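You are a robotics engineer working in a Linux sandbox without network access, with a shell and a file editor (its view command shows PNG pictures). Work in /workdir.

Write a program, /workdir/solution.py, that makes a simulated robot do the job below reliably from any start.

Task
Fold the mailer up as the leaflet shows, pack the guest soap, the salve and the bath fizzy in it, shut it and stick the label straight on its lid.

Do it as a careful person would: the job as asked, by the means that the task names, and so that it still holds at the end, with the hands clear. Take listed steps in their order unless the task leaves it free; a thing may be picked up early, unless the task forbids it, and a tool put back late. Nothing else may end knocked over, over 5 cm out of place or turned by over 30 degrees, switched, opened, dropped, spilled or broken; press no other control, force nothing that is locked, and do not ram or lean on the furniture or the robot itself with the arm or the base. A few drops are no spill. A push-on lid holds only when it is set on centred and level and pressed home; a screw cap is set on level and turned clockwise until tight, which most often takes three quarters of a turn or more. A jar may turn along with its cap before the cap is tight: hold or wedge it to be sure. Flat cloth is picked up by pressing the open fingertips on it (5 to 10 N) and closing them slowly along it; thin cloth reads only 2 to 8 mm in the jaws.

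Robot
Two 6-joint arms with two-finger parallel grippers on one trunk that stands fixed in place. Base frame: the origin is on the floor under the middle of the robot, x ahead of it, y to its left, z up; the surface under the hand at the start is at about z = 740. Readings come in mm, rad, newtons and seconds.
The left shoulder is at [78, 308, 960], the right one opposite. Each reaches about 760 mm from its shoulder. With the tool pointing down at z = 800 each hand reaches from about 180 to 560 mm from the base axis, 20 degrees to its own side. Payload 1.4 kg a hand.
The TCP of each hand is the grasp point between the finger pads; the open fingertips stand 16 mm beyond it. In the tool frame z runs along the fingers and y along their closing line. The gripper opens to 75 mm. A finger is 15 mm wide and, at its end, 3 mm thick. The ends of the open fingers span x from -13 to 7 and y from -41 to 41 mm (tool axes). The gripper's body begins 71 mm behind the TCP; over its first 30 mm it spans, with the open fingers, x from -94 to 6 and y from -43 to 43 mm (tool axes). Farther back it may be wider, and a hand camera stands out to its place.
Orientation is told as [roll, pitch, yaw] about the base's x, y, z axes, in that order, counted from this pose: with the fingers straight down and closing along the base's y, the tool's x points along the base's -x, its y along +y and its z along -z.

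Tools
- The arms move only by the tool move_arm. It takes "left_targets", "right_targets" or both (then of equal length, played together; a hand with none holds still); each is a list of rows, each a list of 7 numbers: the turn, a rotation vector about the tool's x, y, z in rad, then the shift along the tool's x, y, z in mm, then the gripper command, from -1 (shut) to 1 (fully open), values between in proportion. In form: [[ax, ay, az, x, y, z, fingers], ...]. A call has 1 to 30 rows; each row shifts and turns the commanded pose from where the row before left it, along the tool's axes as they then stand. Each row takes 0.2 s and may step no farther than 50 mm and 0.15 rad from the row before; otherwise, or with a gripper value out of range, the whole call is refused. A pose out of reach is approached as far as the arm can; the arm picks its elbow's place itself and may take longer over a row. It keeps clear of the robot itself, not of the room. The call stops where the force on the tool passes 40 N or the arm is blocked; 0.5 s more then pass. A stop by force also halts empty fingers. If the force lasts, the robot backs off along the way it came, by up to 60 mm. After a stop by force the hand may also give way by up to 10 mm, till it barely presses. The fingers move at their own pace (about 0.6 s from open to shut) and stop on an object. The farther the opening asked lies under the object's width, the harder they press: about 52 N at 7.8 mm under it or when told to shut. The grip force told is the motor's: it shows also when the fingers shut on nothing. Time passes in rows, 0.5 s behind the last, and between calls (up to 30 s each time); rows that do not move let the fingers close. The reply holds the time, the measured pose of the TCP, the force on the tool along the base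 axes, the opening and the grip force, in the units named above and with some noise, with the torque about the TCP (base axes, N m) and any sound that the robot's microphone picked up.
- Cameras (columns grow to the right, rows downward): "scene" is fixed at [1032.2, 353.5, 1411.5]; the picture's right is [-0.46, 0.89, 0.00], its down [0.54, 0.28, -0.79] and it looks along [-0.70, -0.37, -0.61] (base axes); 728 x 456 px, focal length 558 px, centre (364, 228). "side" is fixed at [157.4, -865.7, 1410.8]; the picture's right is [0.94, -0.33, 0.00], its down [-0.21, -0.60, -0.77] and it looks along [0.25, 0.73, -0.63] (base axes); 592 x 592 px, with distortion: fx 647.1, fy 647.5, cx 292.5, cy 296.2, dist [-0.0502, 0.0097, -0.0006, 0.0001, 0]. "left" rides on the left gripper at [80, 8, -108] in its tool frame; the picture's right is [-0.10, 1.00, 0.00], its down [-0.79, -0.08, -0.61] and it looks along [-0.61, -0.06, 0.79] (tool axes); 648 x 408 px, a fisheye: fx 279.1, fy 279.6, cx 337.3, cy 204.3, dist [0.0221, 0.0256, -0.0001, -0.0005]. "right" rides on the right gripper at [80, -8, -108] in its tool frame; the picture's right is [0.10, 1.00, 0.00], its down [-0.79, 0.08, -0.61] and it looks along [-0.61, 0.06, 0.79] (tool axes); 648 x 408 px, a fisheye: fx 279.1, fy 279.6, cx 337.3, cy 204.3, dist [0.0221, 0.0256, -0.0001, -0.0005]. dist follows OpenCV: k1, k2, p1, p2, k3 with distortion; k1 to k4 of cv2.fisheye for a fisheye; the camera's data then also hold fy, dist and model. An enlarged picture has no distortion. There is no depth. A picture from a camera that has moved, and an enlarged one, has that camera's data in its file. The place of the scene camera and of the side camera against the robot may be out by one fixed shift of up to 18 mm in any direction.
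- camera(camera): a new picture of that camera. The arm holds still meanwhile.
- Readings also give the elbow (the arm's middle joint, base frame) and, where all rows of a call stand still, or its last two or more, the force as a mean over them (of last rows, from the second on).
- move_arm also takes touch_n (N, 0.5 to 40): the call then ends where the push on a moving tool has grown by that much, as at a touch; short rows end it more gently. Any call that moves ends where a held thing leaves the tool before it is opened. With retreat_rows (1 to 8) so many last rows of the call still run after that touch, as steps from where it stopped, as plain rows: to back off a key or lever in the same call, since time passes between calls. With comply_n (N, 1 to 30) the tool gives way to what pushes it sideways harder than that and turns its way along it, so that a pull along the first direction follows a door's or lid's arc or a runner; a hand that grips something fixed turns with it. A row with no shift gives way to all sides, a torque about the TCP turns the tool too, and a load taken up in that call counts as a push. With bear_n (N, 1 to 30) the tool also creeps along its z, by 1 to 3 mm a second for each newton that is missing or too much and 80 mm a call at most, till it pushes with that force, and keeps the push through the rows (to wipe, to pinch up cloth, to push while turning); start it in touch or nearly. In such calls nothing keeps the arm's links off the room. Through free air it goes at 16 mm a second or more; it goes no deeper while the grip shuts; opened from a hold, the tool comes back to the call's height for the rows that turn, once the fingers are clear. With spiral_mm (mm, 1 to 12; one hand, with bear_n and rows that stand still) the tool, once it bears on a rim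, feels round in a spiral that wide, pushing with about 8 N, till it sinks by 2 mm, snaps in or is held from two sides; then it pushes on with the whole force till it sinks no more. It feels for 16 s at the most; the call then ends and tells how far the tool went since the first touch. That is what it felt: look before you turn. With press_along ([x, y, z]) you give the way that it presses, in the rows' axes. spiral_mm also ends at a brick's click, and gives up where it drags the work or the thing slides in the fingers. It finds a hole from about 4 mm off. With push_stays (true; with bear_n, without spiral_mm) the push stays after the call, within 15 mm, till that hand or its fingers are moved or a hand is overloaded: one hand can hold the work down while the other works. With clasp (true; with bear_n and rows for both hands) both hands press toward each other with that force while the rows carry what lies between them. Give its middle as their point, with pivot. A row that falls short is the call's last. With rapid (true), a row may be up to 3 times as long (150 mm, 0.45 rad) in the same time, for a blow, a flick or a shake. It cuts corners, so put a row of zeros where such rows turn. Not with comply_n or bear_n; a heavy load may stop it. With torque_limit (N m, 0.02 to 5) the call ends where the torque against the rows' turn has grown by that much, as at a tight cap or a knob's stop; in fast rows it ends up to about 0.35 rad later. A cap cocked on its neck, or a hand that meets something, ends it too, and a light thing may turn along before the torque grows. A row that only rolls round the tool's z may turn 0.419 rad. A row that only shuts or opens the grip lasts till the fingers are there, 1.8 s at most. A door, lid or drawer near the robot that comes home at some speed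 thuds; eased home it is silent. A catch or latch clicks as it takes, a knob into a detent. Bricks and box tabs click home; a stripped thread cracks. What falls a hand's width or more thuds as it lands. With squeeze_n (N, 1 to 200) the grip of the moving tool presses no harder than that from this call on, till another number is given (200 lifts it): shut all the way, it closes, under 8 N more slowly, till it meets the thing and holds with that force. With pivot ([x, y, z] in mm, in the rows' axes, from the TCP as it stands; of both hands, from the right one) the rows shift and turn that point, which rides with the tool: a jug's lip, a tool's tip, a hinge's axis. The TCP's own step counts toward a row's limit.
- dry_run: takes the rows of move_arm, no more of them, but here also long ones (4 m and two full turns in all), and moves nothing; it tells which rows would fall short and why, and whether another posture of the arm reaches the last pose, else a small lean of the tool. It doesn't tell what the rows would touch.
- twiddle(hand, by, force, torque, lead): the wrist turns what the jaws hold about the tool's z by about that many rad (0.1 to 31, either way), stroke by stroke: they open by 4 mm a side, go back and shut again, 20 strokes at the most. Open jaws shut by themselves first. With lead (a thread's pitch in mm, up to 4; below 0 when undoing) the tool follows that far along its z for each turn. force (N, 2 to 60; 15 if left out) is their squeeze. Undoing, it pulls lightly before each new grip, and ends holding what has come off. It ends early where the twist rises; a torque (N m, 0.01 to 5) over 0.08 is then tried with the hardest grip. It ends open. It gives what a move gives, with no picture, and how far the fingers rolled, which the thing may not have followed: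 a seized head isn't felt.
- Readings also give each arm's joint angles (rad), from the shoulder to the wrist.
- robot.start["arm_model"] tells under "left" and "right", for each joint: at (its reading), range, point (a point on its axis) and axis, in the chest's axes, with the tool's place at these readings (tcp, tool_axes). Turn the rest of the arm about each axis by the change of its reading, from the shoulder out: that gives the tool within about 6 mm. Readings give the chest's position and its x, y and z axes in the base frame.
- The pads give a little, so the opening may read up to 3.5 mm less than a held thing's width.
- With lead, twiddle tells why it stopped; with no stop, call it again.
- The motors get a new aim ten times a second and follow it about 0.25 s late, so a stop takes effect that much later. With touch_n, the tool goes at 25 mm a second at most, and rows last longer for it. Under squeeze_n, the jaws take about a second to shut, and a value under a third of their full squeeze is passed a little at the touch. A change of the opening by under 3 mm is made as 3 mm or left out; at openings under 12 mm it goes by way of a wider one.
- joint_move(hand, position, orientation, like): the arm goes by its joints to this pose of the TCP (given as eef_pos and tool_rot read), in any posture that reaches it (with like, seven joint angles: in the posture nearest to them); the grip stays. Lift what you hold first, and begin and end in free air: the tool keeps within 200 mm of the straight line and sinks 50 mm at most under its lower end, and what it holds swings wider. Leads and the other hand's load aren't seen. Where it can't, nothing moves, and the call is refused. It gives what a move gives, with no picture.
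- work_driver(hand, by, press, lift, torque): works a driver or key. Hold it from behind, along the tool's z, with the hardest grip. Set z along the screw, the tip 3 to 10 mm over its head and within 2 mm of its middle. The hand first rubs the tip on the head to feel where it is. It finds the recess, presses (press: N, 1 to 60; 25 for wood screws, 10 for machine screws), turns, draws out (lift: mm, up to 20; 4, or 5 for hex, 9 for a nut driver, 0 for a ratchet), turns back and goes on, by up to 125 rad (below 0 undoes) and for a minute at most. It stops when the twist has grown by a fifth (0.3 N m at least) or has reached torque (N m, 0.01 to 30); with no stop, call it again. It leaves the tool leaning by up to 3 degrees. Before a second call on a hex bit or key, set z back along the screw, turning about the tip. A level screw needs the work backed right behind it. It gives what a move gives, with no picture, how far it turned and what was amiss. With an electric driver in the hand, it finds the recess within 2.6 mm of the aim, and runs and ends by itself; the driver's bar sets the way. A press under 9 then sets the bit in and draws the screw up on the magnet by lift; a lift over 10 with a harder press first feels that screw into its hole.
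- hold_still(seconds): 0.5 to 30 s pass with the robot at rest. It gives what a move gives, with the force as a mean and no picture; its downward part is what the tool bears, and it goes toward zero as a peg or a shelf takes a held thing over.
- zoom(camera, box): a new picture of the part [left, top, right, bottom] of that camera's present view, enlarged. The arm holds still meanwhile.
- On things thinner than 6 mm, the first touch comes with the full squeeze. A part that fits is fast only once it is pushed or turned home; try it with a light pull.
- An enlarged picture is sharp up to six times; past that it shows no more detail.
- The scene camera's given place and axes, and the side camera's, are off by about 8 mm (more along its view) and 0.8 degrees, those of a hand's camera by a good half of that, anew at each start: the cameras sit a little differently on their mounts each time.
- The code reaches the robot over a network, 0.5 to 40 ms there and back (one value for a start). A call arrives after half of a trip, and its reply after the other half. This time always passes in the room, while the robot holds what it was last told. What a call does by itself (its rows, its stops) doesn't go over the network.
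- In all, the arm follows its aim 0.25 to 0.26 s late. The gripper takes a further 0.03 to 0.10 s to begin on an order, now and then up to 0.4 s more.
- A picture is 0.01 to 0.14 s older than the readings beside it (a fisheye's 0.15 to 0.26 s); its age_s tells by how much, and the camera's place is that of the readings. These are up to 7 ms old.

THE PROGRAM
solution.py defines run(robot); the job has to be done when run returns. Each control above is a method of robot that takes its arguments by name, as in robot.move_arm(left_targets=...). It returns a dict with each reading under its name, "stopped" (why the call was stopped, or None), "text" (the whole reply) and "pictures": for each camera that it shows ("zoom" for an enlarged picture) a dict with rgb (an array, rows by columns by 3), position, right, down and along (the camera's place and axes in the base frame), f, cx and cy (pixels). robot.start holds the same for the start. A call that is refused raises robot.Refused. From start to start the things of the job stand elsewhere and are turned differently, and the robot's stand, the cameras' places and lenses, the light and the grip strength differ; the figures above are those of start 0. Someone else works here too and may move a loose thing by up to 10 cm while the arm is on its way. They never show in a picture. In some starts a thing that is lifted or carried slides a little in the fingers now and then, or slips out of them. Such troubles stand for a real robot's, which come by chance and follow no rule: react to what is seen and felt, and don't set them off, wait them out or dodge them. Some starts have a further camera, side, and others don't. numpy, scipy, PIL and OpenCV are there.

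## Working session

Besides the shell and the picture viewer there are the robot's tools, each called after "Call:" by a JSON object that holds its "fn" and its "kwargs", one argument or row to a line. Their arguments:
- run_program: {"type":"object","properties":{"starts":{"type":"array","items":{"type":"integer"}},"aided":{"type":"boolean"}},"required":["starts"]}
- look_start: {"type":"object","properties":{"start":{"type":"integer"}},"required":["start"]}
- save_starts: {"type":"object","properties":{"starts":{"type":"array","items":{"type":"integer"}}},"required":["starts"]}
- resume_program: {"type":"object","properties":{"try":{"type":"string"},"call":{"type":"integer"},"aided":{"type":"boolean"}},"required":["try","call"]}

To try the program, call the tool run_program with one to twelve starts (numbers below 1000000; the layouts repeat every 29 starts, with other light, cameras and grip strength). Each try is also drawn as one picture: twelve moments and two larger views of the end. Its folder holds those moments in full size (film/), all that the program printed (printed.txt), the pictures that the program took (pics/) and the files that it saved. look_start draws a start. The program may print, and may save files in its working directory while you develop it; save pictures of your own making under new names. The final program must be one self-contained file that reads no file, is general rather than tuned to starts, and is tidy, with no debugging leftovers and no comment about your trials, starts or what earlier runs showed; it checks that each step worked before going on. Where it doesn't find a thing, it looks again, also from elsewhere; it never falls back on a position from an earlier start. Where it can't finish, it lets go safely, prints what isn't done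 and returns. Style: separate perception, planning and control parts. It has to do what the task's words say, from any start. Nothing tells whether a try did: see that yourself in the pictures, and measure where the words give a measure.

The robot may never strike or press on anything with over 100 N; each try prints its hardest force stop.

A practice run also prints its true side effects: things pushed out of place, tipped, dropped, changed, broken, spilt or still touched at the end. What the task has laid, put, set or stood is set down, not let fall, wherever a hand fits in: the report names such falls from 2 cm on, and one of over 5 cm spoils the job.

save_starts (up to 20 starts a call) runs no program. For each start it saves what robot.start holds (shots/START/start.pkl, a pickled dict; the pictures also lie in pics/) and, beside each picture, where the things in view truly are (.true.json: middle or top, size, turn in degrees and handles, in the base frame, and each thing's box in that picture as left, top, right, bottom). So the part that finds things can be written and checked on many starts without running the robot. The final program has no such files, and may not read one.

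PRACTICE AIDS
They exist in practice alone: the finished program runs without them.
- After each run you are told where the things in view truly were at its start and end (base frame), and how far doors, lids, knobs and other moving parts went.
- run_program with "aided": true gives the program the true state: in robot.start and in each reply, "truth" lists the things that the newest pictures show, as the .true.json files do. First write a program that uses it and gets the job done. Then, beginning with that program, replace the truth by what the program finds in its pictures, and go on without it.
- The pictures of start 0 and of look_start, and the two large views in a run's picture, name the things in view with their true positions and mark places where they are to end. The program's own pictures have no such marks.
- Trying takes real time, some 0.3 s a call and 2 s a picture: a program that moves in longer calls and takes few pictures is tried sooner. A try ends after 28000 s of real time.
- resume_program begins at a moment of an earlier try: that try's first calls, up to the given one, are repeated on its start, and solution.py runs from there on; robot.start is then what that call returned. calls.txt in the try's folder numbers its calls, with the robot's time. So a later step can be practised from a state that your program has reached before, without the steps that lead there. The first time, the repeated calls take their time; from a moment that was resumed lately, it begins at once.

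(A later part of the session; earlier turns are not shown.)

```bash
cd /workdir && grep -a 'observe start_lid None\|held_up' runs/08[3579]_*/log.txt runs/091_*/log.txt | sed 's/runs.//; s/.log.txt//; s/observe start_lid None//; s/_start/_/' | awk '{ if ($2=="held_up") {h=$3; if (h>8) print $0} else print $1,$4,$5,$6,"up",h}' | column -c 160; ./py tmp/t4.py 091_start19 091_start18 091_start29 091_start33 091_start40 091_start43
```

```text
091_start19 (36, -20, 0) true [ 1.2  6.1 -5.9] 0.6376181041399178 fit [ -8.6 -28.5 -18.4  -0.4]
091_start18 (36, -10, 0) true [-4.1  0.7 -6.9] 0.5546865713277498 fit [-2.2 -7.9 -2.6 -4.9]
091_start29 (36, -30, 0) true [-5.2  1.8 -5.5] 0.35546568257119304 fit [-4.5 -0.   0.7 -6. ]
091_start33 (36, -20, 0) true [ 2.4  5.3 -8.8] -0.6027740969717996 fit [ 4.5  3.4 -1.5 -6. ]
091_start40 (30, 10, 180) true [ 1.7 -3.8 -4.8] -0.7885984508877897 fit [ 0.  -5.6 -1.5 -4.5]
091_start43 (36, -20, 0) true [-0.7 -3.2 -7.7] -0.5428643872903223 fit [ -2.2 -12.7  -3.7  -6. ]bash: column: command not found
```

View /workdir/tmp/m.png

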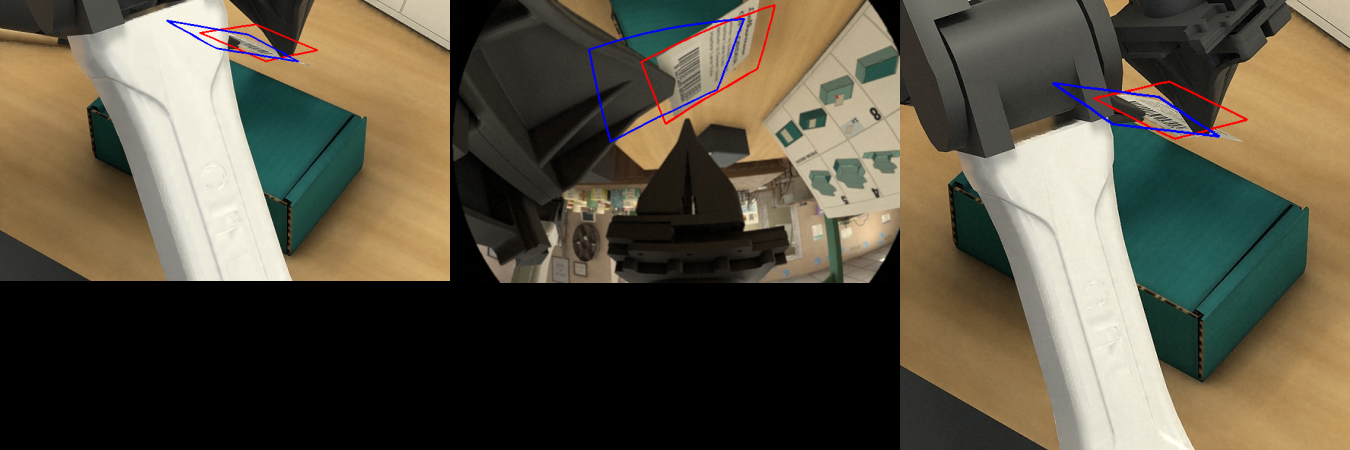

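```bash
cd /workdir && grep -a 'observe start_lid None\|held_up' runs/08[3579]_*/log.txt runs/091_*/log.txt | sed 's/runs.//; s/.log.txt//; s/_start/_/' | awk '{ if ($2=="held_up") {h=$3; if (h>8) print $0} else print $1,$8,$9,"up",h}' | paste - - -; cat > tmp/t7.py <<'E'
from vw import *
D=[]
for d in sorted(glob.glob('runs/08[9]_*')+glob.glob('runs/09[1-9]_*')):
  try: V=[v for v in load(d,'fetch_label') if not v.obs and v.cam=='left'][:1]
  except Exception: continue
  for v in V:
    hold=eval(re.findall(r'plan_label (.*\)) ',open(f'{d}/log.txt').read())[-3])[2]; v.rgb=(v.rgb*v.gain).astype(np.float32); v.hold=hold; v.d=d; D.append(v.__dict__)
pickle.dump(D,open('tmp/held.pkl','wb'))
ims=[]
for x in D:
    v=View.__new__(View); v.__dict__.update(x); g=v.tips['right'][0]@hanging_label(v.hold); im=np.clip(v.rgb,0,255).astype(np.uint8).copy()
    cv2.polylines(im,[np.round(v.pixels(apply(g,LABEL[0]))).astype(np.int32)],True,(255,0,0),1); ims.append(im)
    P=v.pixels(apply(g,np.mgrid[-20:21:4,-15:36:4,-6:-5].T[0])); G=sample(v.rgb[...,1],P)
    print(v.d[5:],v.hold,'cam',apply(inverse(v.box),v.pose[:3,3]).round(),'lab',apply(inverse(v.box),g[:3,3]).round(),'G',np.percentile(G,(25,50,90)).round())
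montage(ims,4,380)
E
./py tmp/t7.py
```

```text
083_5:#513 lid=36(38) pitch=-1(1) up 3.6	083_5:#565 lid=43(44) pitch=-1(0) up 1.2	085_1:#524 lid=38(40) pitch=-1(1) up 1.1
085_2:#541 lid=38(39) pitch=-1(1) up 2.9	085_8:#515 lid=35(38) pitch=-2(1) up 2.4	087_13:#507 lid=38(39) pitch=-2(1) up -1.4
087_15:#538 lid=36(38) pitch=-2(1) up 2.4	089_10:#456 lid=38(38) pitch=-2(1) up 3.8	089_12:#462 lid=39(38) pitch=-1(0) up 6.2
089_6:#472 lid=37(39) pitch=-3(1) up 2.4	089_7:#464 lid=39(40) pitch=-1(1) up 4.0	089_9:#466 lid=38(39) pitch=-2(1) up 4.9
091_18:#523 lid=39(39) pitch=-1(1) up 3.5	091_19:#544 lid=39(39) pitch=-2(2) up -0.2	091_29:#523 lid=39(39) pitch=-2(2) up 2.0
091_33:#500 lid=38(38) pitch=-2(1) up 5.1	091_40:#511 lid=39(40) pitch=-2(1) up 2.9	091_43:#489 lid=39(39) pitch=-1(1) up 1.7
091_44:#538 lid=37(37) pitch=-3(3) up -3.0		
089_start10 (36, -30, 0) cam [-345.   12.  220.] lab [ 19.  26. 134.] G [ 32.  34. 119.]
089_start12 (36, 30, 180) cam [-108. -114.  210.] lab [ 35.  32. 122.] G [108. 124. 137.]
089_start6 (36, 30, 180) cam [-115. -106.  216.] lab [ 20.  22. 126.] G [104. 138. 181.]
089_start9 (36, -30, 0) cam [-351.    7.  221.] lab [ 22.  23. 132.] G [ 32.  34. 191.]
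091_start18 (36, -10, 0) cam [ 50. -40. 254.] lab [ 22.  25. 128.] G [140. 160. 180.]
091_start19 (36, -20, 0) cam [-71.   7. 216.] lab [ 18.  23. 128.] G [132. 158. 178.]
091_start29 (36, -30, 0) cam [-346.   45.  212.] lab [ 25.  26. 129.] G [ 32.  33. 192.]
091_start33 (36, -20, 0) cam [-350.  -11.  214.] lab [ 18.  22. 131.] G [ 29.  32. 212.]
091_start40 (30, 10, 180) cam [-45. -46. 243.] lab [ 20.  21. 123.] G [144. 167. 186.]
091_start43 (36, -20, 0) cam [-346.    2.  216.] lab [ 18.  25. 129.] G [ 28.  29. 150.]
```

View /workdir/tmp/m.png

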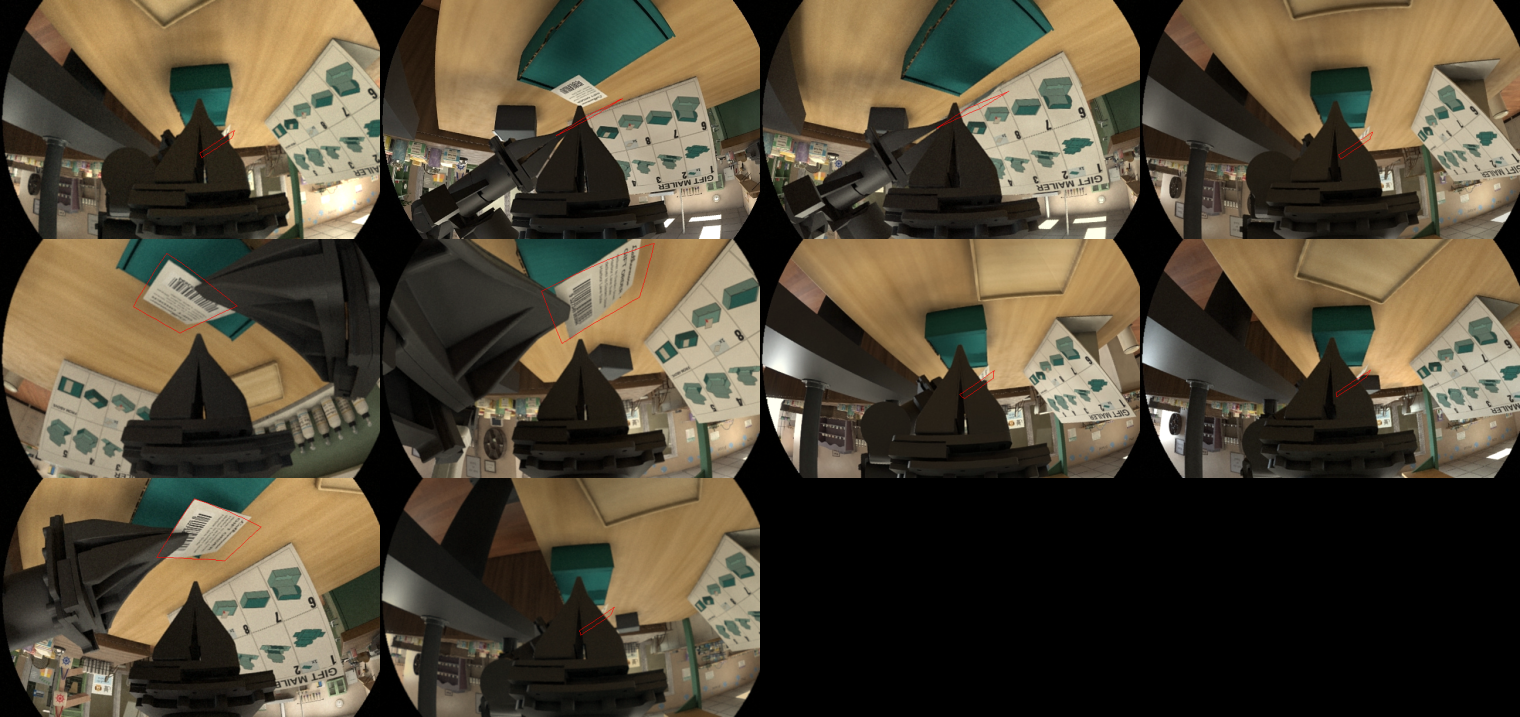

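```bash
cd /workdir && cat > tmp/t8.py <<'E'
from vw import *
def facing_pose(room, hand, frame, obstacles):
    def option(bearing, elevation, distance, turn, pitch):
        ray = np.array([cosd(bearing) * cosd(elevation), sind(bearing) * cosd(elevation), sind(elevation)])
        axes = grip((0, 0, 0), bearing + turn, pitch * unit(ray[:2]))[:3, :3]
        tip = pose(frame[:3, 3] + distance * ray, axes) @ pose((-80,0,124))
        if -ray @ axes @ (-0.15, 0, 0.99) < cosd(18): return -np.inf,tip
        space = min(room.margin(hand, tip), gap_between(arm_balls(hand, joint_angles(hand, tip), 0.0), obstacles))
        return 3 * min(space, 28) + 60 * ray @ frame[:3, 2] - distance / 10, tip, (bearing,elevation,distance,turn,pitch,round(space),round(ray @ frame[:3, 2],2))
    return max(itertools.starmap(option, itertools.product(range(30,181,15), (40,50,60,70,80), (150,190,230), (-40,0,40), (0,15,30,45))), key=lambda o:o[0])
for x in pickle.load(open('tmp/held.pkl','rb')):
    job=ck(x['d']+'/ck_stick_label.pkl'); tip=x['tips']['right'][0]; g=moved(tip@hanging_label(x['hold']),0,0,0,-6,-12)
    ob=np.vstack([job.room.in_the_way('right',tip,0),mailer_balls(x['box'],x['angles']),[(*g[:3,3],40)]]); t=time.time()
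    r=facing_pose(job.room,'left',g,ob); print(x['d'][5:],x['hold'],'n',g[:3,2].round(2),r[2],round(time.time()-t,1))
E
./py tmp/t8.py; ./lg.sh 091 36 place_blank | head -9; ./py tmp/o2.py 091_start36 116 | tail -3
```

```text
089_start10 (36, -30, 0) n [0.7 0.  0.7] (75, 50, 150, 0, 45, 31, np.float64(0.69)) 0.6
089_start12 (36, 30, 180) n [0.7 0.1 0.7] (75, 50, 190, 0, 45, 37, np.float64(0.75)) 0.6
089_start6 (36, 30, 180) n [0.7 0.1 0.7] (75, 60, 190, -40, 30, 31, np.float64(0.76)) 0.6
089_start9 (36, -30, 0) n [ 0.7 -0.   0.7] (75, 50, 150, 0, 45, 34, np.float64(0.68)) 0.6
091_start18 (36, -10, 0) n [ 0.7 -0.   0.7] (75, 60, 150, 0, 30, 30, np.float64(0.73)) 0.6
091_start19 (36, -20, 0) n [ 0.7 -0.   0.7] (75, 50, 150, 0, 45, 31, np.float64(0.67)) 0.6
091_start29 (36, -30, 0) n [0.7 0.  0.7] (75, 50, 150, 0, 45, 29, np.float64(0.7)) 0.6
091_start33 (36, -20, 0) n [ 0.7 -0.   0.7] (75, 50, 150, 0, 45, 35, np.float64(0.67)) 0.6
091_start40 (30, 10, 180) n [0.6 0.1 0.8] (75, 50, 150, 0, 45, 35, np.float64(0.79)) 0.6
091_start43 (36, -20, 0) n [ 0.7 -0.   0.7] (75, 50, 150, 0, 45, 39, np.float64(0.67)) 0.6
===== place_blank call 93
    plan_place flat 420,-45,-94 (-63) -> 347,-47,-92 (26) 1.4s
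#100 place_blank L(-194,0,12) F(-2,-4,3) g0.0 R(197,0,13) F(0,-3,3) g0.0 
#101 place_blank L(-186,-64,2) F(-3,12,23) g0.0 R(205,-69,1) F(3,8,16) g0.0 | off 8,-55,0
#106 place_blank L(-187,-90,83) F(1,2,-3) g0.0 R(204,-75,82) F(0,0,-2) g0.0 | off 8,-150,-12
#116   observe place_blank None 270,-42,-107 moved 8,-149,-13    4.0s
#118 place_blank L(-195,0,12) F(-1,1,2) g0.0 R(195,-3,11) F(3,-2,2) g0.0 | off 0,0,1
#119 place_blank L(-209,21,5) F(2,-3,9) g0.0 R(175,100,1) F(-1,-3,1) g0.0 | off -11,9,-1
#124 place_blank L(-204,26,82) F(0,0,-3) g0.0 R(175,113,83) F(0,0,-4) g0.0 | off -11,10,-1Traceback (most recent call last):
  File "/workdir/tmp/o2.py", line 13, in <module>
    V=decode(O[n]); B,A=true_state(V); v=V['scene']; _,hand,names=v.obs
             ~^^^
KeyError: 116
```

```bash
cd /workdir && cat > tmp/t9.py <<'E'
from vw import *
x=[x for x in pickle.load(open('tmp/held.pkl','rb')) if '29' in x['d']][0]
job=ck(x['d']+'/ck_stick_label.pkl'); job.box=x['box']; hold=x['hold']; room=job.room
R=job.box@placed(LABEL_SPOT,leave_label(lay_label(hold)[-1]))[-1].but((4,0,40)).pose; Lt=job.box@for_hand('left',dab(30))[1].pose
ob=np.vstack([room.in_the_way('left',Lt,0),mailer_balls(job.box,job.angles)]); print(room.misread, place_of(job.box))
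for t in [R]+room.route('right',R,rest_pose('right'),12,ob):
    B=arm_balls('right',joint_angles('right',t),12); O=room.in_the_way('left',Lt,0); D=cdist(B[:,:3],O[:,:3])-B[:,3:]-O[:,3]; i,j=np.unravel_index(D.argmin(),D.shape)
    Br=arm_balls('right',joint_angles('right',job.rig.models['right'].read_pose(t)),12); Or=arm_balls('left',joint_angles('left',job.rig.models['left'].read_pose(Lt)),0); Oc=arm_balls('left',joint_angles('left',job.rig.models['left'].read_pose(pushing('left',Lt,10*DOWN))),0)
    print(apply(inverse(job.box),t[:3,3]).round(),np.degrees(joint_angles('right',t)).round(),round(D.min()),i,j%len(B),'read',round(gap_between(Br,Or)),round(gap_between(Br,Oc)))
E
./py tmp/t9.py; grep -a '\[56[6-9]\]\|\[57' runs/091_start29/log.txt | sed 's/.*can://' | cut -c1-90 | uniq | head -7; python tmp/mm.py 1 1400 runs/091_start29/p01_fail.png
```

```text
{'left': array([-0.,  2.,  4.]), 'right': array([10.4, -2.4, -1.1])} [382.3 -45.5 -87.2]
[ 18. -64. 112.] [ 68.  44.  96.  58. 148.   1.] -12 5 0 read -12 -16
[ 49. -84. 126.] [ 66.  37.  99.  64. 139.   2.] 0 5 0 read 0 8
[  80. -110.  142.] [ 63.  31. 103.  70. 130.   3.] 10 27 30 read 5 2
[ 105. -126.  153.] [ 59.  26. 105.  73. 124.   3.] 7 27 30 read 5 2
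[ 124. -129.  161.] [ 54.  22. 106.  74. 119.   3.] 15 27 30 read 16 13
[ 141. -133.  168.] [ 48.  19. 107.  76. 114.   3.] 31 25 27 read 30 29
[ 156. -139.  176.] [ 42.  15. 108.  77. 110.   3.] 30 25 27 read 32 32
[ 168. -146.  184.] [ 37.  12. 108.  78. 105.   2.] 45 25 27 read 49 50
[ 178. -154.  193.] [ 31.   8. 109.  80. 101.   2.] 72 25 27 read 76 78
[ 186. -162.  201.] [ 25.   5. 110.  81.  96.   2.] 103 25 27 read 108 110
[ 192. -170.  211.] [ 20.   1. 111.  82.  91.   2.] 138 25 27 read 141 144
[ 204. -152.  212.] [ 14.   1. 109.  80.  91.   1.] 162 25 27 read 163 168
[ 220. -135.  213.] [  9.   1. 108.  78.  91.  -0.] 182 6 25 read 185 191
[ 238. -119.  216.] [  3.   1. 106.  76.  90.  -1.] 197 6 25 read 202 204
[ 260. -105.  220.] [ -2.   0. 105.  75.  90.  -2.] 218 6 25 read 221 224
 row 8 (row 8: the arm would meet the other arm; short by 8.0 mm and 0.052 rad)
 row 1 (row 1: the arm would meet the other arm; short by 19.0 mm and 0.122 rad)
 row 1 (row 1: the arm would meet the other arm; short by 15.0 mm and 0.105 rad)
 row 1 (row 1: the arm would meet the other arm; short by 16.0 mm and 0.105 rad)
 row 1 (row 1: the arm would meet the other arm; short by 15.0 mm and 0.105 rad)
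 row 1 (row 1: the arm would meet the other arm; short by 16.0 mm and 0.105 rad)
 row 1 (row 1: the arm would meet the other arm; short by 15.0 mm and 0.105 rad)
```

View /workdir/tmp/m.png

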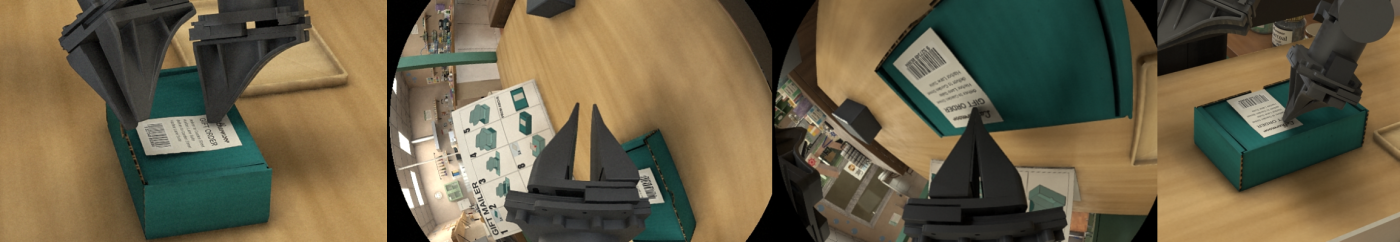

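```bash
cd /workdir && cat > tmp/t9.py <<'E'
from vw import *
for x in pickle.load(open('tmp/held.pkl','rb')):
    job=ck(x['d']+'/ck_stick_label.pkl'); job.box=x['box']; hold=x['hold']; room=job.room; out=[]
    S=placed(LABEL_SPOT,leave_label(lay_label(hold)[-1])); Rs=[job.box@s.pose for s in (S[0],S[-1],S[-1].but((0,0,40)))]
    for h,lean in((-60,(28,0)),(-20,(28,0)),(10,(28,0)),(-20,(28,12))):
        Lt=job.box@for_hand('left',[Waypoint(apply(LABEL_SPOT, (0, 30, 1)) * (-1, 1, 1), h, lean)])[0].pose
        out.append((round(room.margin('left',Lt)),round(room.margin('left',pose((0,0,40))@Lt)),[round(gap_between(arm_balls('right',joint_angles('right',R),12),room.in_the_way('left',Lt,0))) for R in Rs]))
    print(x['d'][5:],hold,*out)
E
./py tmp/t9.py
```

```text
089_start10 (36, -30, 0) (84, 75, [-9, 12, -5]) (92, 82, [4, 13, 15]) (109, 95, [-1, 6, 6]) (49, 40, [12, 15, -9])
089_start12 (36, 30, 180) (87, 78, [48, 79, 68]) (95, 85, [44, 76, 57]) (111, 96, [40, 69, 46]) (52, 43, [48, 79, 75])
089_start6 (36, 30, 180) (90, 81, [47, 78, 68]) (96, 86, [43, 74, 57]) (112, 99, [39, 68, 46]) (55, 46, [47, 78, 75])
089_start9 (36, -30, 0) (90, 80, [-8, 12, -2]) (98, 88, [9, 18, 19]) (111, 96, [4, 11, 10]) (54, 45, [15, 18, -5])
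091_start18 (36, -10, 0) (85, 75, [-6, 25, 24]) (93, 83, [40, 68, 49]) (110, 95, [33, 58, 40]) (49, 40, [44, 67, 43])
091_start19 (36, -20, 0) (74, 65, [-12, 8, -4]) (82, 72, [-3, 5, 16]) (99, 88, [-9, -3, 7]) (38, 29, [9, 16, -13])
091_start29 (36, -30, 0) (74, 65, [-8, 8, -10]) (79, 70, [1, 9, 18]) (95, 84, [-5, 1, 9]) (39, 30, [11, 23, -6])
091_start33 (36, -20, 0) (96, 85, [-10, 16, 10]) (104, 89, [29, 38, 23]) (102, 96, [23, 30, 31]) (61, 49, [22, 31, 0])
091_start40 (30, 10, 180) (91, 82, [48, 79, 68]) (96, 86, [44, 74, 52]) (112, 100, [41, 70, 45]) (56, 47, [48, 80, 72])
091_start43 (36, -20, 0) (81, 71, [-10, 16, 8]) (90, 79, [23, 32, 30]) (107, 93, [16, 23, 32]) (45, 36, [24, 29, -1])
```

```bash
cd /workdir && cat > tmp/t9.py <<'E'
from vw import *
C=[]
for x in pickle.load(open('tmp/held.pkl','rb')):
    job=ck(x['d']+'/ck_stick_label.pkl'); S=placed(LABEL_SPOT,leave_label(lay_label(x['hold'])[-1]))
    C.append((job.room,x['box'],[arm_balls('right',joint_angles('right',x['box']@s.pose),12) for s in (S[0],S[-1],S[-1].but((20,0,30)))]))
res=[]
for h,lx,ly in itertools.product((-40,-20,0,20,40),(20,28,36,44),(-8,0,8,16,24)):
    M=[]
    for room,box,Rs in C:
        Lt=box@for_hand('left',[Waypoint(apply(LABEL_SPOT, (0, 30, 1)) * (-1, 1, 1), h, (lx,ly))])[0].pose; O=room.in_the_way('left',Lt,0)
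        M.append([room.margin('left',pose((0,0,40))@Lt),*[gap_between(R,O) for R in Rs]])
    M=np.min(M,0); res.append((round(M.min()),h,lx,ly,M.round().tolist(),round((finger_edges(Lt,0)[20:,2].min()-801))))
for r in sorted(res)[::-1][:8]: print(r)
E
./py tmp/t9.py
```

```text
(31, -20, 44, 16, [56.0, 31.0, 39.0, 31.0], -5)
(29, 0, 44, 16, [64.0, 29.0, 39.0, 40.0], -5)
(27, 20, 44, 16, [64.0, 27.0, 36.0, 47.0], -4)
(26, 20, 44, 24, [44.0, 29.0, 38.0, 26.0], -5)
(25, 40, 44, 16, [36.0, 25.0, 34.0, 37.0], -4)
(23, 40, 44, 24, [23.0, 27.0, 40.0, 37.0], -5)
(23, 40, 36, 24, [27.0, 23.0, 29.0, 23.0], -4)
(23, 0, 44, 8, [73.0, 23.0, 31.0, 42.0], -4)
```

```bash
cd /workdir && cat > tmp/e.py <<'E'
from rep import *
rep('src/47_pack.py','''    touch = Waypoint(apply(LABEL_SPOT, (0, y, 1)) * (-1, 1, 1), -60, (28, 0))
''','''    touch = Waypoint(apply(LABEL_SPOT, (0, y, 0)) * (-1, 1, 1), -10, (44, 16)).against(DOWN)
''','''    return inverse(holding_label(6, *hold[1:]).pose)
''','''    return moved(inverse(holding_label(6, *hold[1:]).pose), 0, 0, 0, -6.5, -14)
''','''apply(hanging_label(hold), (x, 40, -4)), 10)''','''apply(hanging_label(hold), (x, 40, 0)), 10)''')
rep('src/40_plan.py','def viewing_pose(','''def facing_pose(room, frame, obstacles):
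    """A pose from which the left hand's camera looks at the upper face of something in the other hand."""
    def option(bearing, elevation, distance):
        aside = np.array([cosd(bearing), sind(bearing)])
        camera = frame[:3, 3] + distance * np.r_[cosd(elevation) * aside, sind(elevation)]
        tip = grip(camera, bearing, (92 - elevation) * aside) @ pose(-CAMERA_FROM_TIP)
        return min(room.space("left", tip, obstacles), 28) - bearing / 5 + elevation / 5 - distance / 20, tip

    return max(itertools.starmap(option, itertools.product(range(50, 121, 10), (45, 52, 60), (160, 185, 210))),
               key=lambda choice: choice[0])[1]


def viewing_pose(''','''        space = min(room.margin(hand, tip), gap_between(arm_balls(hand, joint_angles(hand, tip), 0.0), obstacles))
''','','3 * min(space, 25) - back','3 * min(room.space(hand, tip, obstacles), 25) - back','point) - (85, 0, -124))','point) - CAMERA_FROM_TIP)')
rep('src/20_arm.py','FULL_GAP, TIP_WIDTH','CAMERA_FROM_TIP = np.array([82.0, 0.0, -124.0])\nFULL_GAP, TIP_WIDTH')
rep('src/42_room.py','    def route(self','''    def space(self, hand, tip, obstacles, opening=0.0):
        """The same, with these obstacles in the room."""
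        return min(self.margin(hand, tip), gap_between(arm_balls(hand, joint_angles(hand, tip), opening), obstacles))

    def route(self''')
cut('src/42_room.py','        best, shortfall = None, np.inf','        return [as_right(hand, arm_chain(angles)[0]) for','''        best, least = None, np.inf
        for detour in detours:
            way = steps(first, *(np.clip(first + share * (last - first) + detour, JOINT_LOW + 0.1, JOINT_HIGH - 0.05)
                                 for share in (0.2, 0.8)), last)
            count, lack = np.arange(len(way)), 0.0
            wanted = np.minimum(ELBOW_ROOM, np.minimum(at_first + 2 * count, at_last + 2 * count[::-1]) - 2)
            for index in np.argsort(count % 5, kind="stable"):
                lack += max(0.0, wanted[index] - clearance(way[index])) ** 2
                if lack >= least:
                    break
            else:
                best, least = way, lack
                if lack == 0:
                    break
''')
cut('src/55_worker.py','    def travel(self','    def rest(self','''    def travel(self, goals, opening=0.0, speed=230, **options):
        """Take hands through free air to these poses; one that is held up sets out anew, with a wider berth."""
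        for attempt in attempts("an arm's way is blocked"):
            routes = {hand: self.room.route(hand, self.rig.aim(hand), goal, max(opening, self.rig.gap(hand)),
                                            self.obstacles(hand), 1 + 2 * attempt) for hand, goal in goals.items()}
            paths = {hand: [(tip, self.rig.opening[hand] if 2 * index + 1 < len(route) else opening)
                            for index, tip in enumerate(route)] for hand, route in routes.items()}
            with contextlib.suppress(Blocked):
                return self.rig.move(paths, speed, **options)

''')
rep('src/42_room.py','def route(self, hand, start, goal, opening, obstacles):','def route(self, hand, start, goal, opening, obstacles, care=1):',
'wanted = np.minimum(ELBOW_ROOM, np.minimum(at_first + 2 * count, at_last + 2 * count[::-1]) - 2)','wanted = np.minimum(ELBOW_ROOM * care ** 0.5, np.minimum(at_first + 2 * care * count, at_last + 2 * count[::-1]) - 2)')
rep('src/50_control.py','''        for _ in attempts("an arm can't get to its pose", 12):
''','''        for _ in range(10):
''','''            if not any(aims.values()):
                break
''','''            if not any(aims.values()):
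                return
        raise Blocked("an arm can't get to its pose")
''')
cut('src/50_control.py','''        for hand, rows in aims.items():
            self.command[hand], self.opening[hand] = rows[done - 1]''','        if stopped and "left the tool"','''        for hand, rows in aims.items():
            self.command[hand], self.opening[hand] = rows[done - 1]
        for hand in HANDS:
            short = f"{hand} hand out of reach" in self.readings["text"]
            if short and separation(self.command[hand], self.read(hand))[0] > 20:
                stopped = stopped or "out of reach"
            if short or stopped and (hand in aims or f"{hand} hand" in stopped):
                self.unsure.add(hand)
                self.command[hand] = self.read(hand)
''')
# V-press back to the old spot, window 84..87
rep('src/45_folds.py','(136 - more, 102.1 + 0.55 * more, CARD / 2)','(138 - more, 101 + 0.55 * more, CARD / 2)','(89, 9), 5), (89, 16))]','(87, 9), 5), (87, 16))]')
rep('src/60_job.py','''            self.angles["back"] = 88
            self.observe(None, "back")
            if abs(88 - self.angles["back"]) < 3 + attempt:
                break
            more += np.clip(88 - self.angles["back"], -4, 4)
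''','''            self.angles["back"] = HELD_BACK_WALL
            self.observe(None, "back")
            if abs(HELD_BACK_WALL - self.angles["back"]) < 1.8 + 0.6 * attempt:
                break
            more += np.clip(0.8 * (HELD_BACK_WALL - self.angles["back"]), -4, 4)
''','if self.angles.pop("pitch") < -3 or','if self.angles.pop("pitch") < -6 or','self.let_go("right", 70, 60, 0)\n','self.let_go("right", 70, 60, 20)\n            self.rest("right")\n',
'''            over_lid = apply(self.box @ LABEL_SPOT, (0, 0, 40))
            self.travel({"left": viewing_pose(self.room, "left", over_lid, self.obstacles("left"))})
            hanging = self.rig.tip("right") @ hanging_label(hold)
            views = [view for camera, view in self.mailer_views().items() if camera != "right"]
            seen = fit_thing(views, "held label", hanging)
''','''            self.travel({"left": facing_pose(self.room, self.rig.tip("right") @ hanging_label(hold), self.obstacles("left"))})
            self.observe("left")
            hanging = self.rig.tip("right") @ hanging_label(hold)
            seen = fit_thing([self.look("left")], "loose label", hanging)
''','"stuck label"','"loose label"','''        self.withdraw("right", (0, 0, 40))
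        self.rest("right")
        self.go("left", dab''','''        self.withdraw("right", (20, 0, 30))
        self.rest("right")
        self.go("left", dab''')
cut('src/60_job.py','''        for step in squeeze_wing():''','''        self.angles |= {f"{hand} {part}": 90 for part in ("outer"''','''        for attempt in attempts(f"the {hand} inner wall doesn't roll in"):
            for step in squeeze_wing(4 * attempt):
                with contextlib.suppress(Blocked):
                    self.go(hand, [step], 20)
            if self.holds(hand, DOUBLE_WALL, 3):
                break
''')
cut('src/45_folds.py','def squeeze_wing():','def holding_side','''def squeeze_wing(lift):
    """The fingers close the roof into a double wall, and rise so that its tabs don't drag on the floor."""
    steps = [Waypoint((x, -22, z), -90, (lean, -21), opening, finger=-RIGHTWARD).but((0, 0, lift * (z - 20) / 4))
             for x, z, lean, opening in ((74, 20, -2, 29), (80, 22, -1, 22), (86, 24, 1, 15), (90, 24, 2, DOUBLE_WALL))]
    return steps + [steps[-1].but(opening=3)]


''')
rep('src/40_plan.py','SETTING_TIME =','HELD_BACK_WALL = 86.0   # any lower and its ears are too high for the side walls, higher and its flaps are in their way\nSETTING_TIME =')
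rep('src/32_things.py','''         "held label": (("white grey", "wood teal"), LABEL, (6, 6, 6, 6, 6)),
         "stuck label": (("white grey", "wood teal"), LABEL, (8, 8, 8))}''','''         "loose label": (("white pale", "wood teal"), LABEL, (6, 6, 6))}''',
'"pink white grey"','"pink white pale grey"','(("white grey", "wood"), [rim(DISC','(("white pale grey", "wood"), [rim(DISC','"wood grey black"','"wood pale grey black"','("white", "grey black")','("white", "pale grey black")',
'find_shape(views, ("white grey", "wood")','find_shape(views, ("white pale grey", "wood")',
'''    def body(change):
        return [apply(moved(guess, *change), points) for points in rims]
''','''    def body(change, scale=1.0):
        return [apply(moved(guess, *change), points * (scale, scale, 1)) for points in rims]
''','''    return moved(guess, *best) if silhouette.share(body(best)) > 0.7 else None''','''    stands_out = silhouette.share(body(best)) > max(0.7, silhouette.share(body(best, 1.45)) + 0.15)
    return moved(guess, *best) if stands_out else None''')
rep('src/30_view.py','''        colours[(colours == "white") & (rgb[..., 1] < 128)] = "grey"
''','''        colours[(colours == "white") & (rgb[..., 1] < 100)] = "grey"
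        colours[(colours == "white") & (rgb[..., 1] < 128)] = "pale"
''')
rep('src/45_folds.py','''            space = min(25, *(room.margin(hand, tip, 0.0) for tip in tips))
''','''            space = min(25, *(min(room.margin(hand, tip, 0.0), tip[0, 3] - room.table_edge) for tip in tips))
''')
rep('src/46_goods.py','gap_between(arm_balls(hand, joint_angles(hand, tip), 70), obstacles),','room.space(hand, tip, obstacles, 70),')
E
./py tmp/e.py; cat > tmp/g1.py <<'E'
from vw import *
# goods search on all saved search views: error against truth and the two shares
ims=[]; _s=Silhouette.share; S=[]
def share(s,r): S.append(_s(s,r)); return S[-1]
Silhouette.share=share
for d in sorted(glob.glob('runs/089_*')+glob.glob('runs/091_*')):
    V=[v for v in load(d,'search') if v.cam=='left' and v.n<110]; job=ck(d+'/ck_place_blank.pkl'); room=job.room; room.set_limit(560); out=[]
    region=lambda p: room.within_bounds(p)&(np.linalg.norm((p-job.box[:3,3])[...,:2],axis=-1)>40)
    for v in V[:2]:
        v.rgb=(v.rgb*v.gain).astype(np.float32); S.clear(); g=find_goods([v],GOODS,region); l=L[int(d.split('start')[1])%29]['goods']
        out.append(' '.join('--' if n not in g else f"{np.linalg.norm(g[n][:2,3]-apply(v.gauge,l[n][0])[:2]):2.0f}" for n in ('bath fizzy','guest soap','salve'))+' '+' '.join(f'{100*a:.0f}/{100*b:.0f}' for a,b in zip(S[::2],S[1::2])))
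        if '36' in d: ims.append(v.rgb)
    print(d[5:],' | '.join(out))
montage(ims,2,640)
E
./py tmp/g1.py
```

```text
089_start10  2  1  3 90/47 82/42 76/29 |  3  2  1 94/48 96/48 87/42
089_start12  3  3  3 86/46 88/44 85/42 |  3  1  1 92/47 97/44 89/43
089_start14  4  7  1 88/54 79/32 80/38 |  1  2  4 85/44 82/45 82/39
089_start18  2 -- -- 92/55 0/0 0/0 |  7  8  6 91/48 98/57 83/40
089_start19 --  9 -- 15/16 93/53 100/88 | 10  8  6 92/48 92/51 83/40
089_start6  3  1  2 86/45 87/44 82/40 |  2  1  2 92/46 97/47 88/42
089_start7 -- -- -- 24/23 0/0 100/95 | -- -- -- 22/21 1/1 100/87
089_start9  2  2  3 89/48 87/45 80/39 |  2  5  3 90/45 92/47 94/50
091_start18  1 -- -- 93/55 0/0 0/0 |  6  8  5 92/49 99/57 83/40
091_start19 -- 11 -- 13/18 95/55 100/85 |  9  9  8 91/47 94/52 82/40
091_start29  4 35  9 76/42 100/80 81/39 |  5  4  4 84/44 89/47 86/41
091_start31  3  5  3 83/44 82/42 83/40 |  2 --  3 91/48 2/2 92/44
091_start32 -- -- -- 28/25 0/1 99/84 |  5  3  5 91/48 94/53 82/39
091_start33  1  3  1 88/46 90/47 97/56 |  4  4  5 94/47 94/47 86/42
091_start36 -- -- -- 13/18 1/1 100/94 |  2  2 276 84/44 74/43 100/77
091_start40  2 -- 291 90/42 2/2 99/84 |  4  1  4 94/46 81/43 82/40
091_start41  0  2  1 85/44 88/44 79/39 |  1 --  1 91/46 0/0 92/45
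091_start43  3  5  1 78/43 86/43 87/47 |  3  2  2 88/46 85/48 86/42
091_start44 11  5  8 80/44 79/49 80/38 |  5  6  4 88/46 87/44 86/41
091_start45 -- 11 -- 62/37 96/49 100/95 |  5  6  5 84/45 92/48 86/42
```

View /workdir/tmp/m.png

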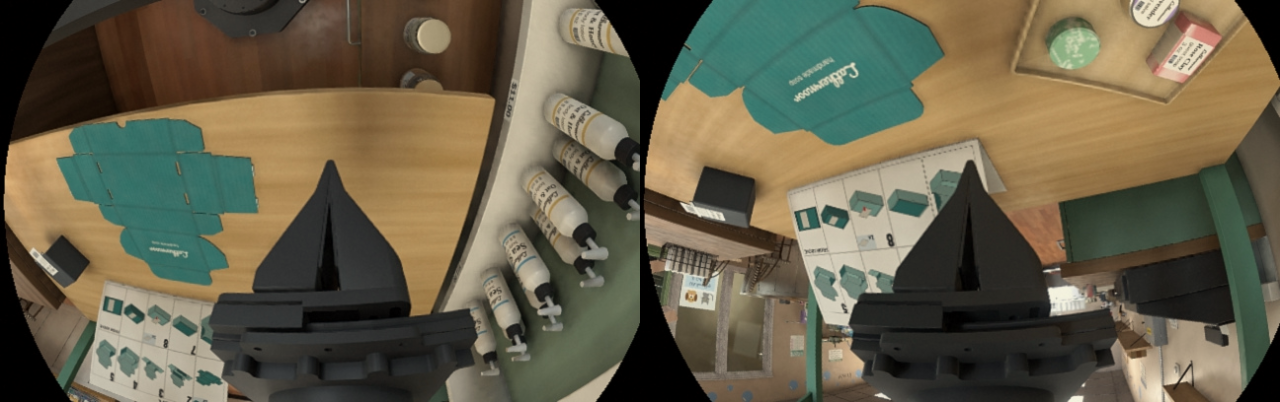

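```bash
cd /workdir && wc -l src/*.py
```

```text
   109 src/00_head.py
    74 src/10_mailer.py
   175 src/20_arm.py
   218 src/30_view.py
   132 src/32_things.py
   123 src/34_folded.py
    81 src/40_plan.py
   139 src/42_room.py
   366 src/45_folds.py
    54 src/46_goods.py
    70 src/47_pack.py
    69 src/48_places.py
   141 src/50_control.py
   162 src/55_worker.py
   500 src/60_job.py
  2413 total
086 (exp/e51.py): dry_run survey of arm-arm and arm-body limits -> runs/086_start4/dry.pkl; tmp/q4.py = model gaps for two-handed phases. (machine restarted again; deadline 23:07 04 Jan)
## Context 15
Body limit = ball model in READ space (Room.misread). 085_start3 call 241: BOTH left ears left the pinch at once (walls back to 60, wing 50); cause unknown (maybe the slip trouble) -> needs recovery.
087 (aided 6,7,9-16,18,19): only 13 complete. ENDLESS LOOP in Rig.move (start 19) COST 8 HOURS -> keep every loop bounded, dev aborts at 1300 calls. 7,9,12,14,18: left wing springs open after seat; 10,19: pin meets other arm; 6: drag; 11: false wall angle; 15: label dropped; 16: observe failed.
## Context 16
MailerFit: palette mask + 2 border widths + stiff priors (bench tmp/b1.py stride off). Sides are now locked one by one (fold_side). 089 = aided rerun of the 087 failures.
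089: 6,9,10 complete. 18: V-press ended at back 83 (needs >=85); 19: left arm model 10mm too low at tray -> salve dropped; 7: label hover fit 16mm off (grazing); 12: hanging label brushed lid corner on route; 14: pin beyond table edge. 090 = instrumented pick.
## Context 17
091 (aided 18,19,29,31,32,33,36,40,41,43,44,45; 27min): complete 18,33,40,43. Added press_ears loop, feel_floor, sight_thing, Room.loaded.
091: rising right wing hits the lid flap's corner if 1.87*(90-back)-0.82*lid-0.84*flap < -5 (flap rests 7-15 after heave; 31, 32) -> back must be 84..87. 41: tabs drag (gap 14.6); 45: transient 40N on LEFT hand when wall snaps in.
```

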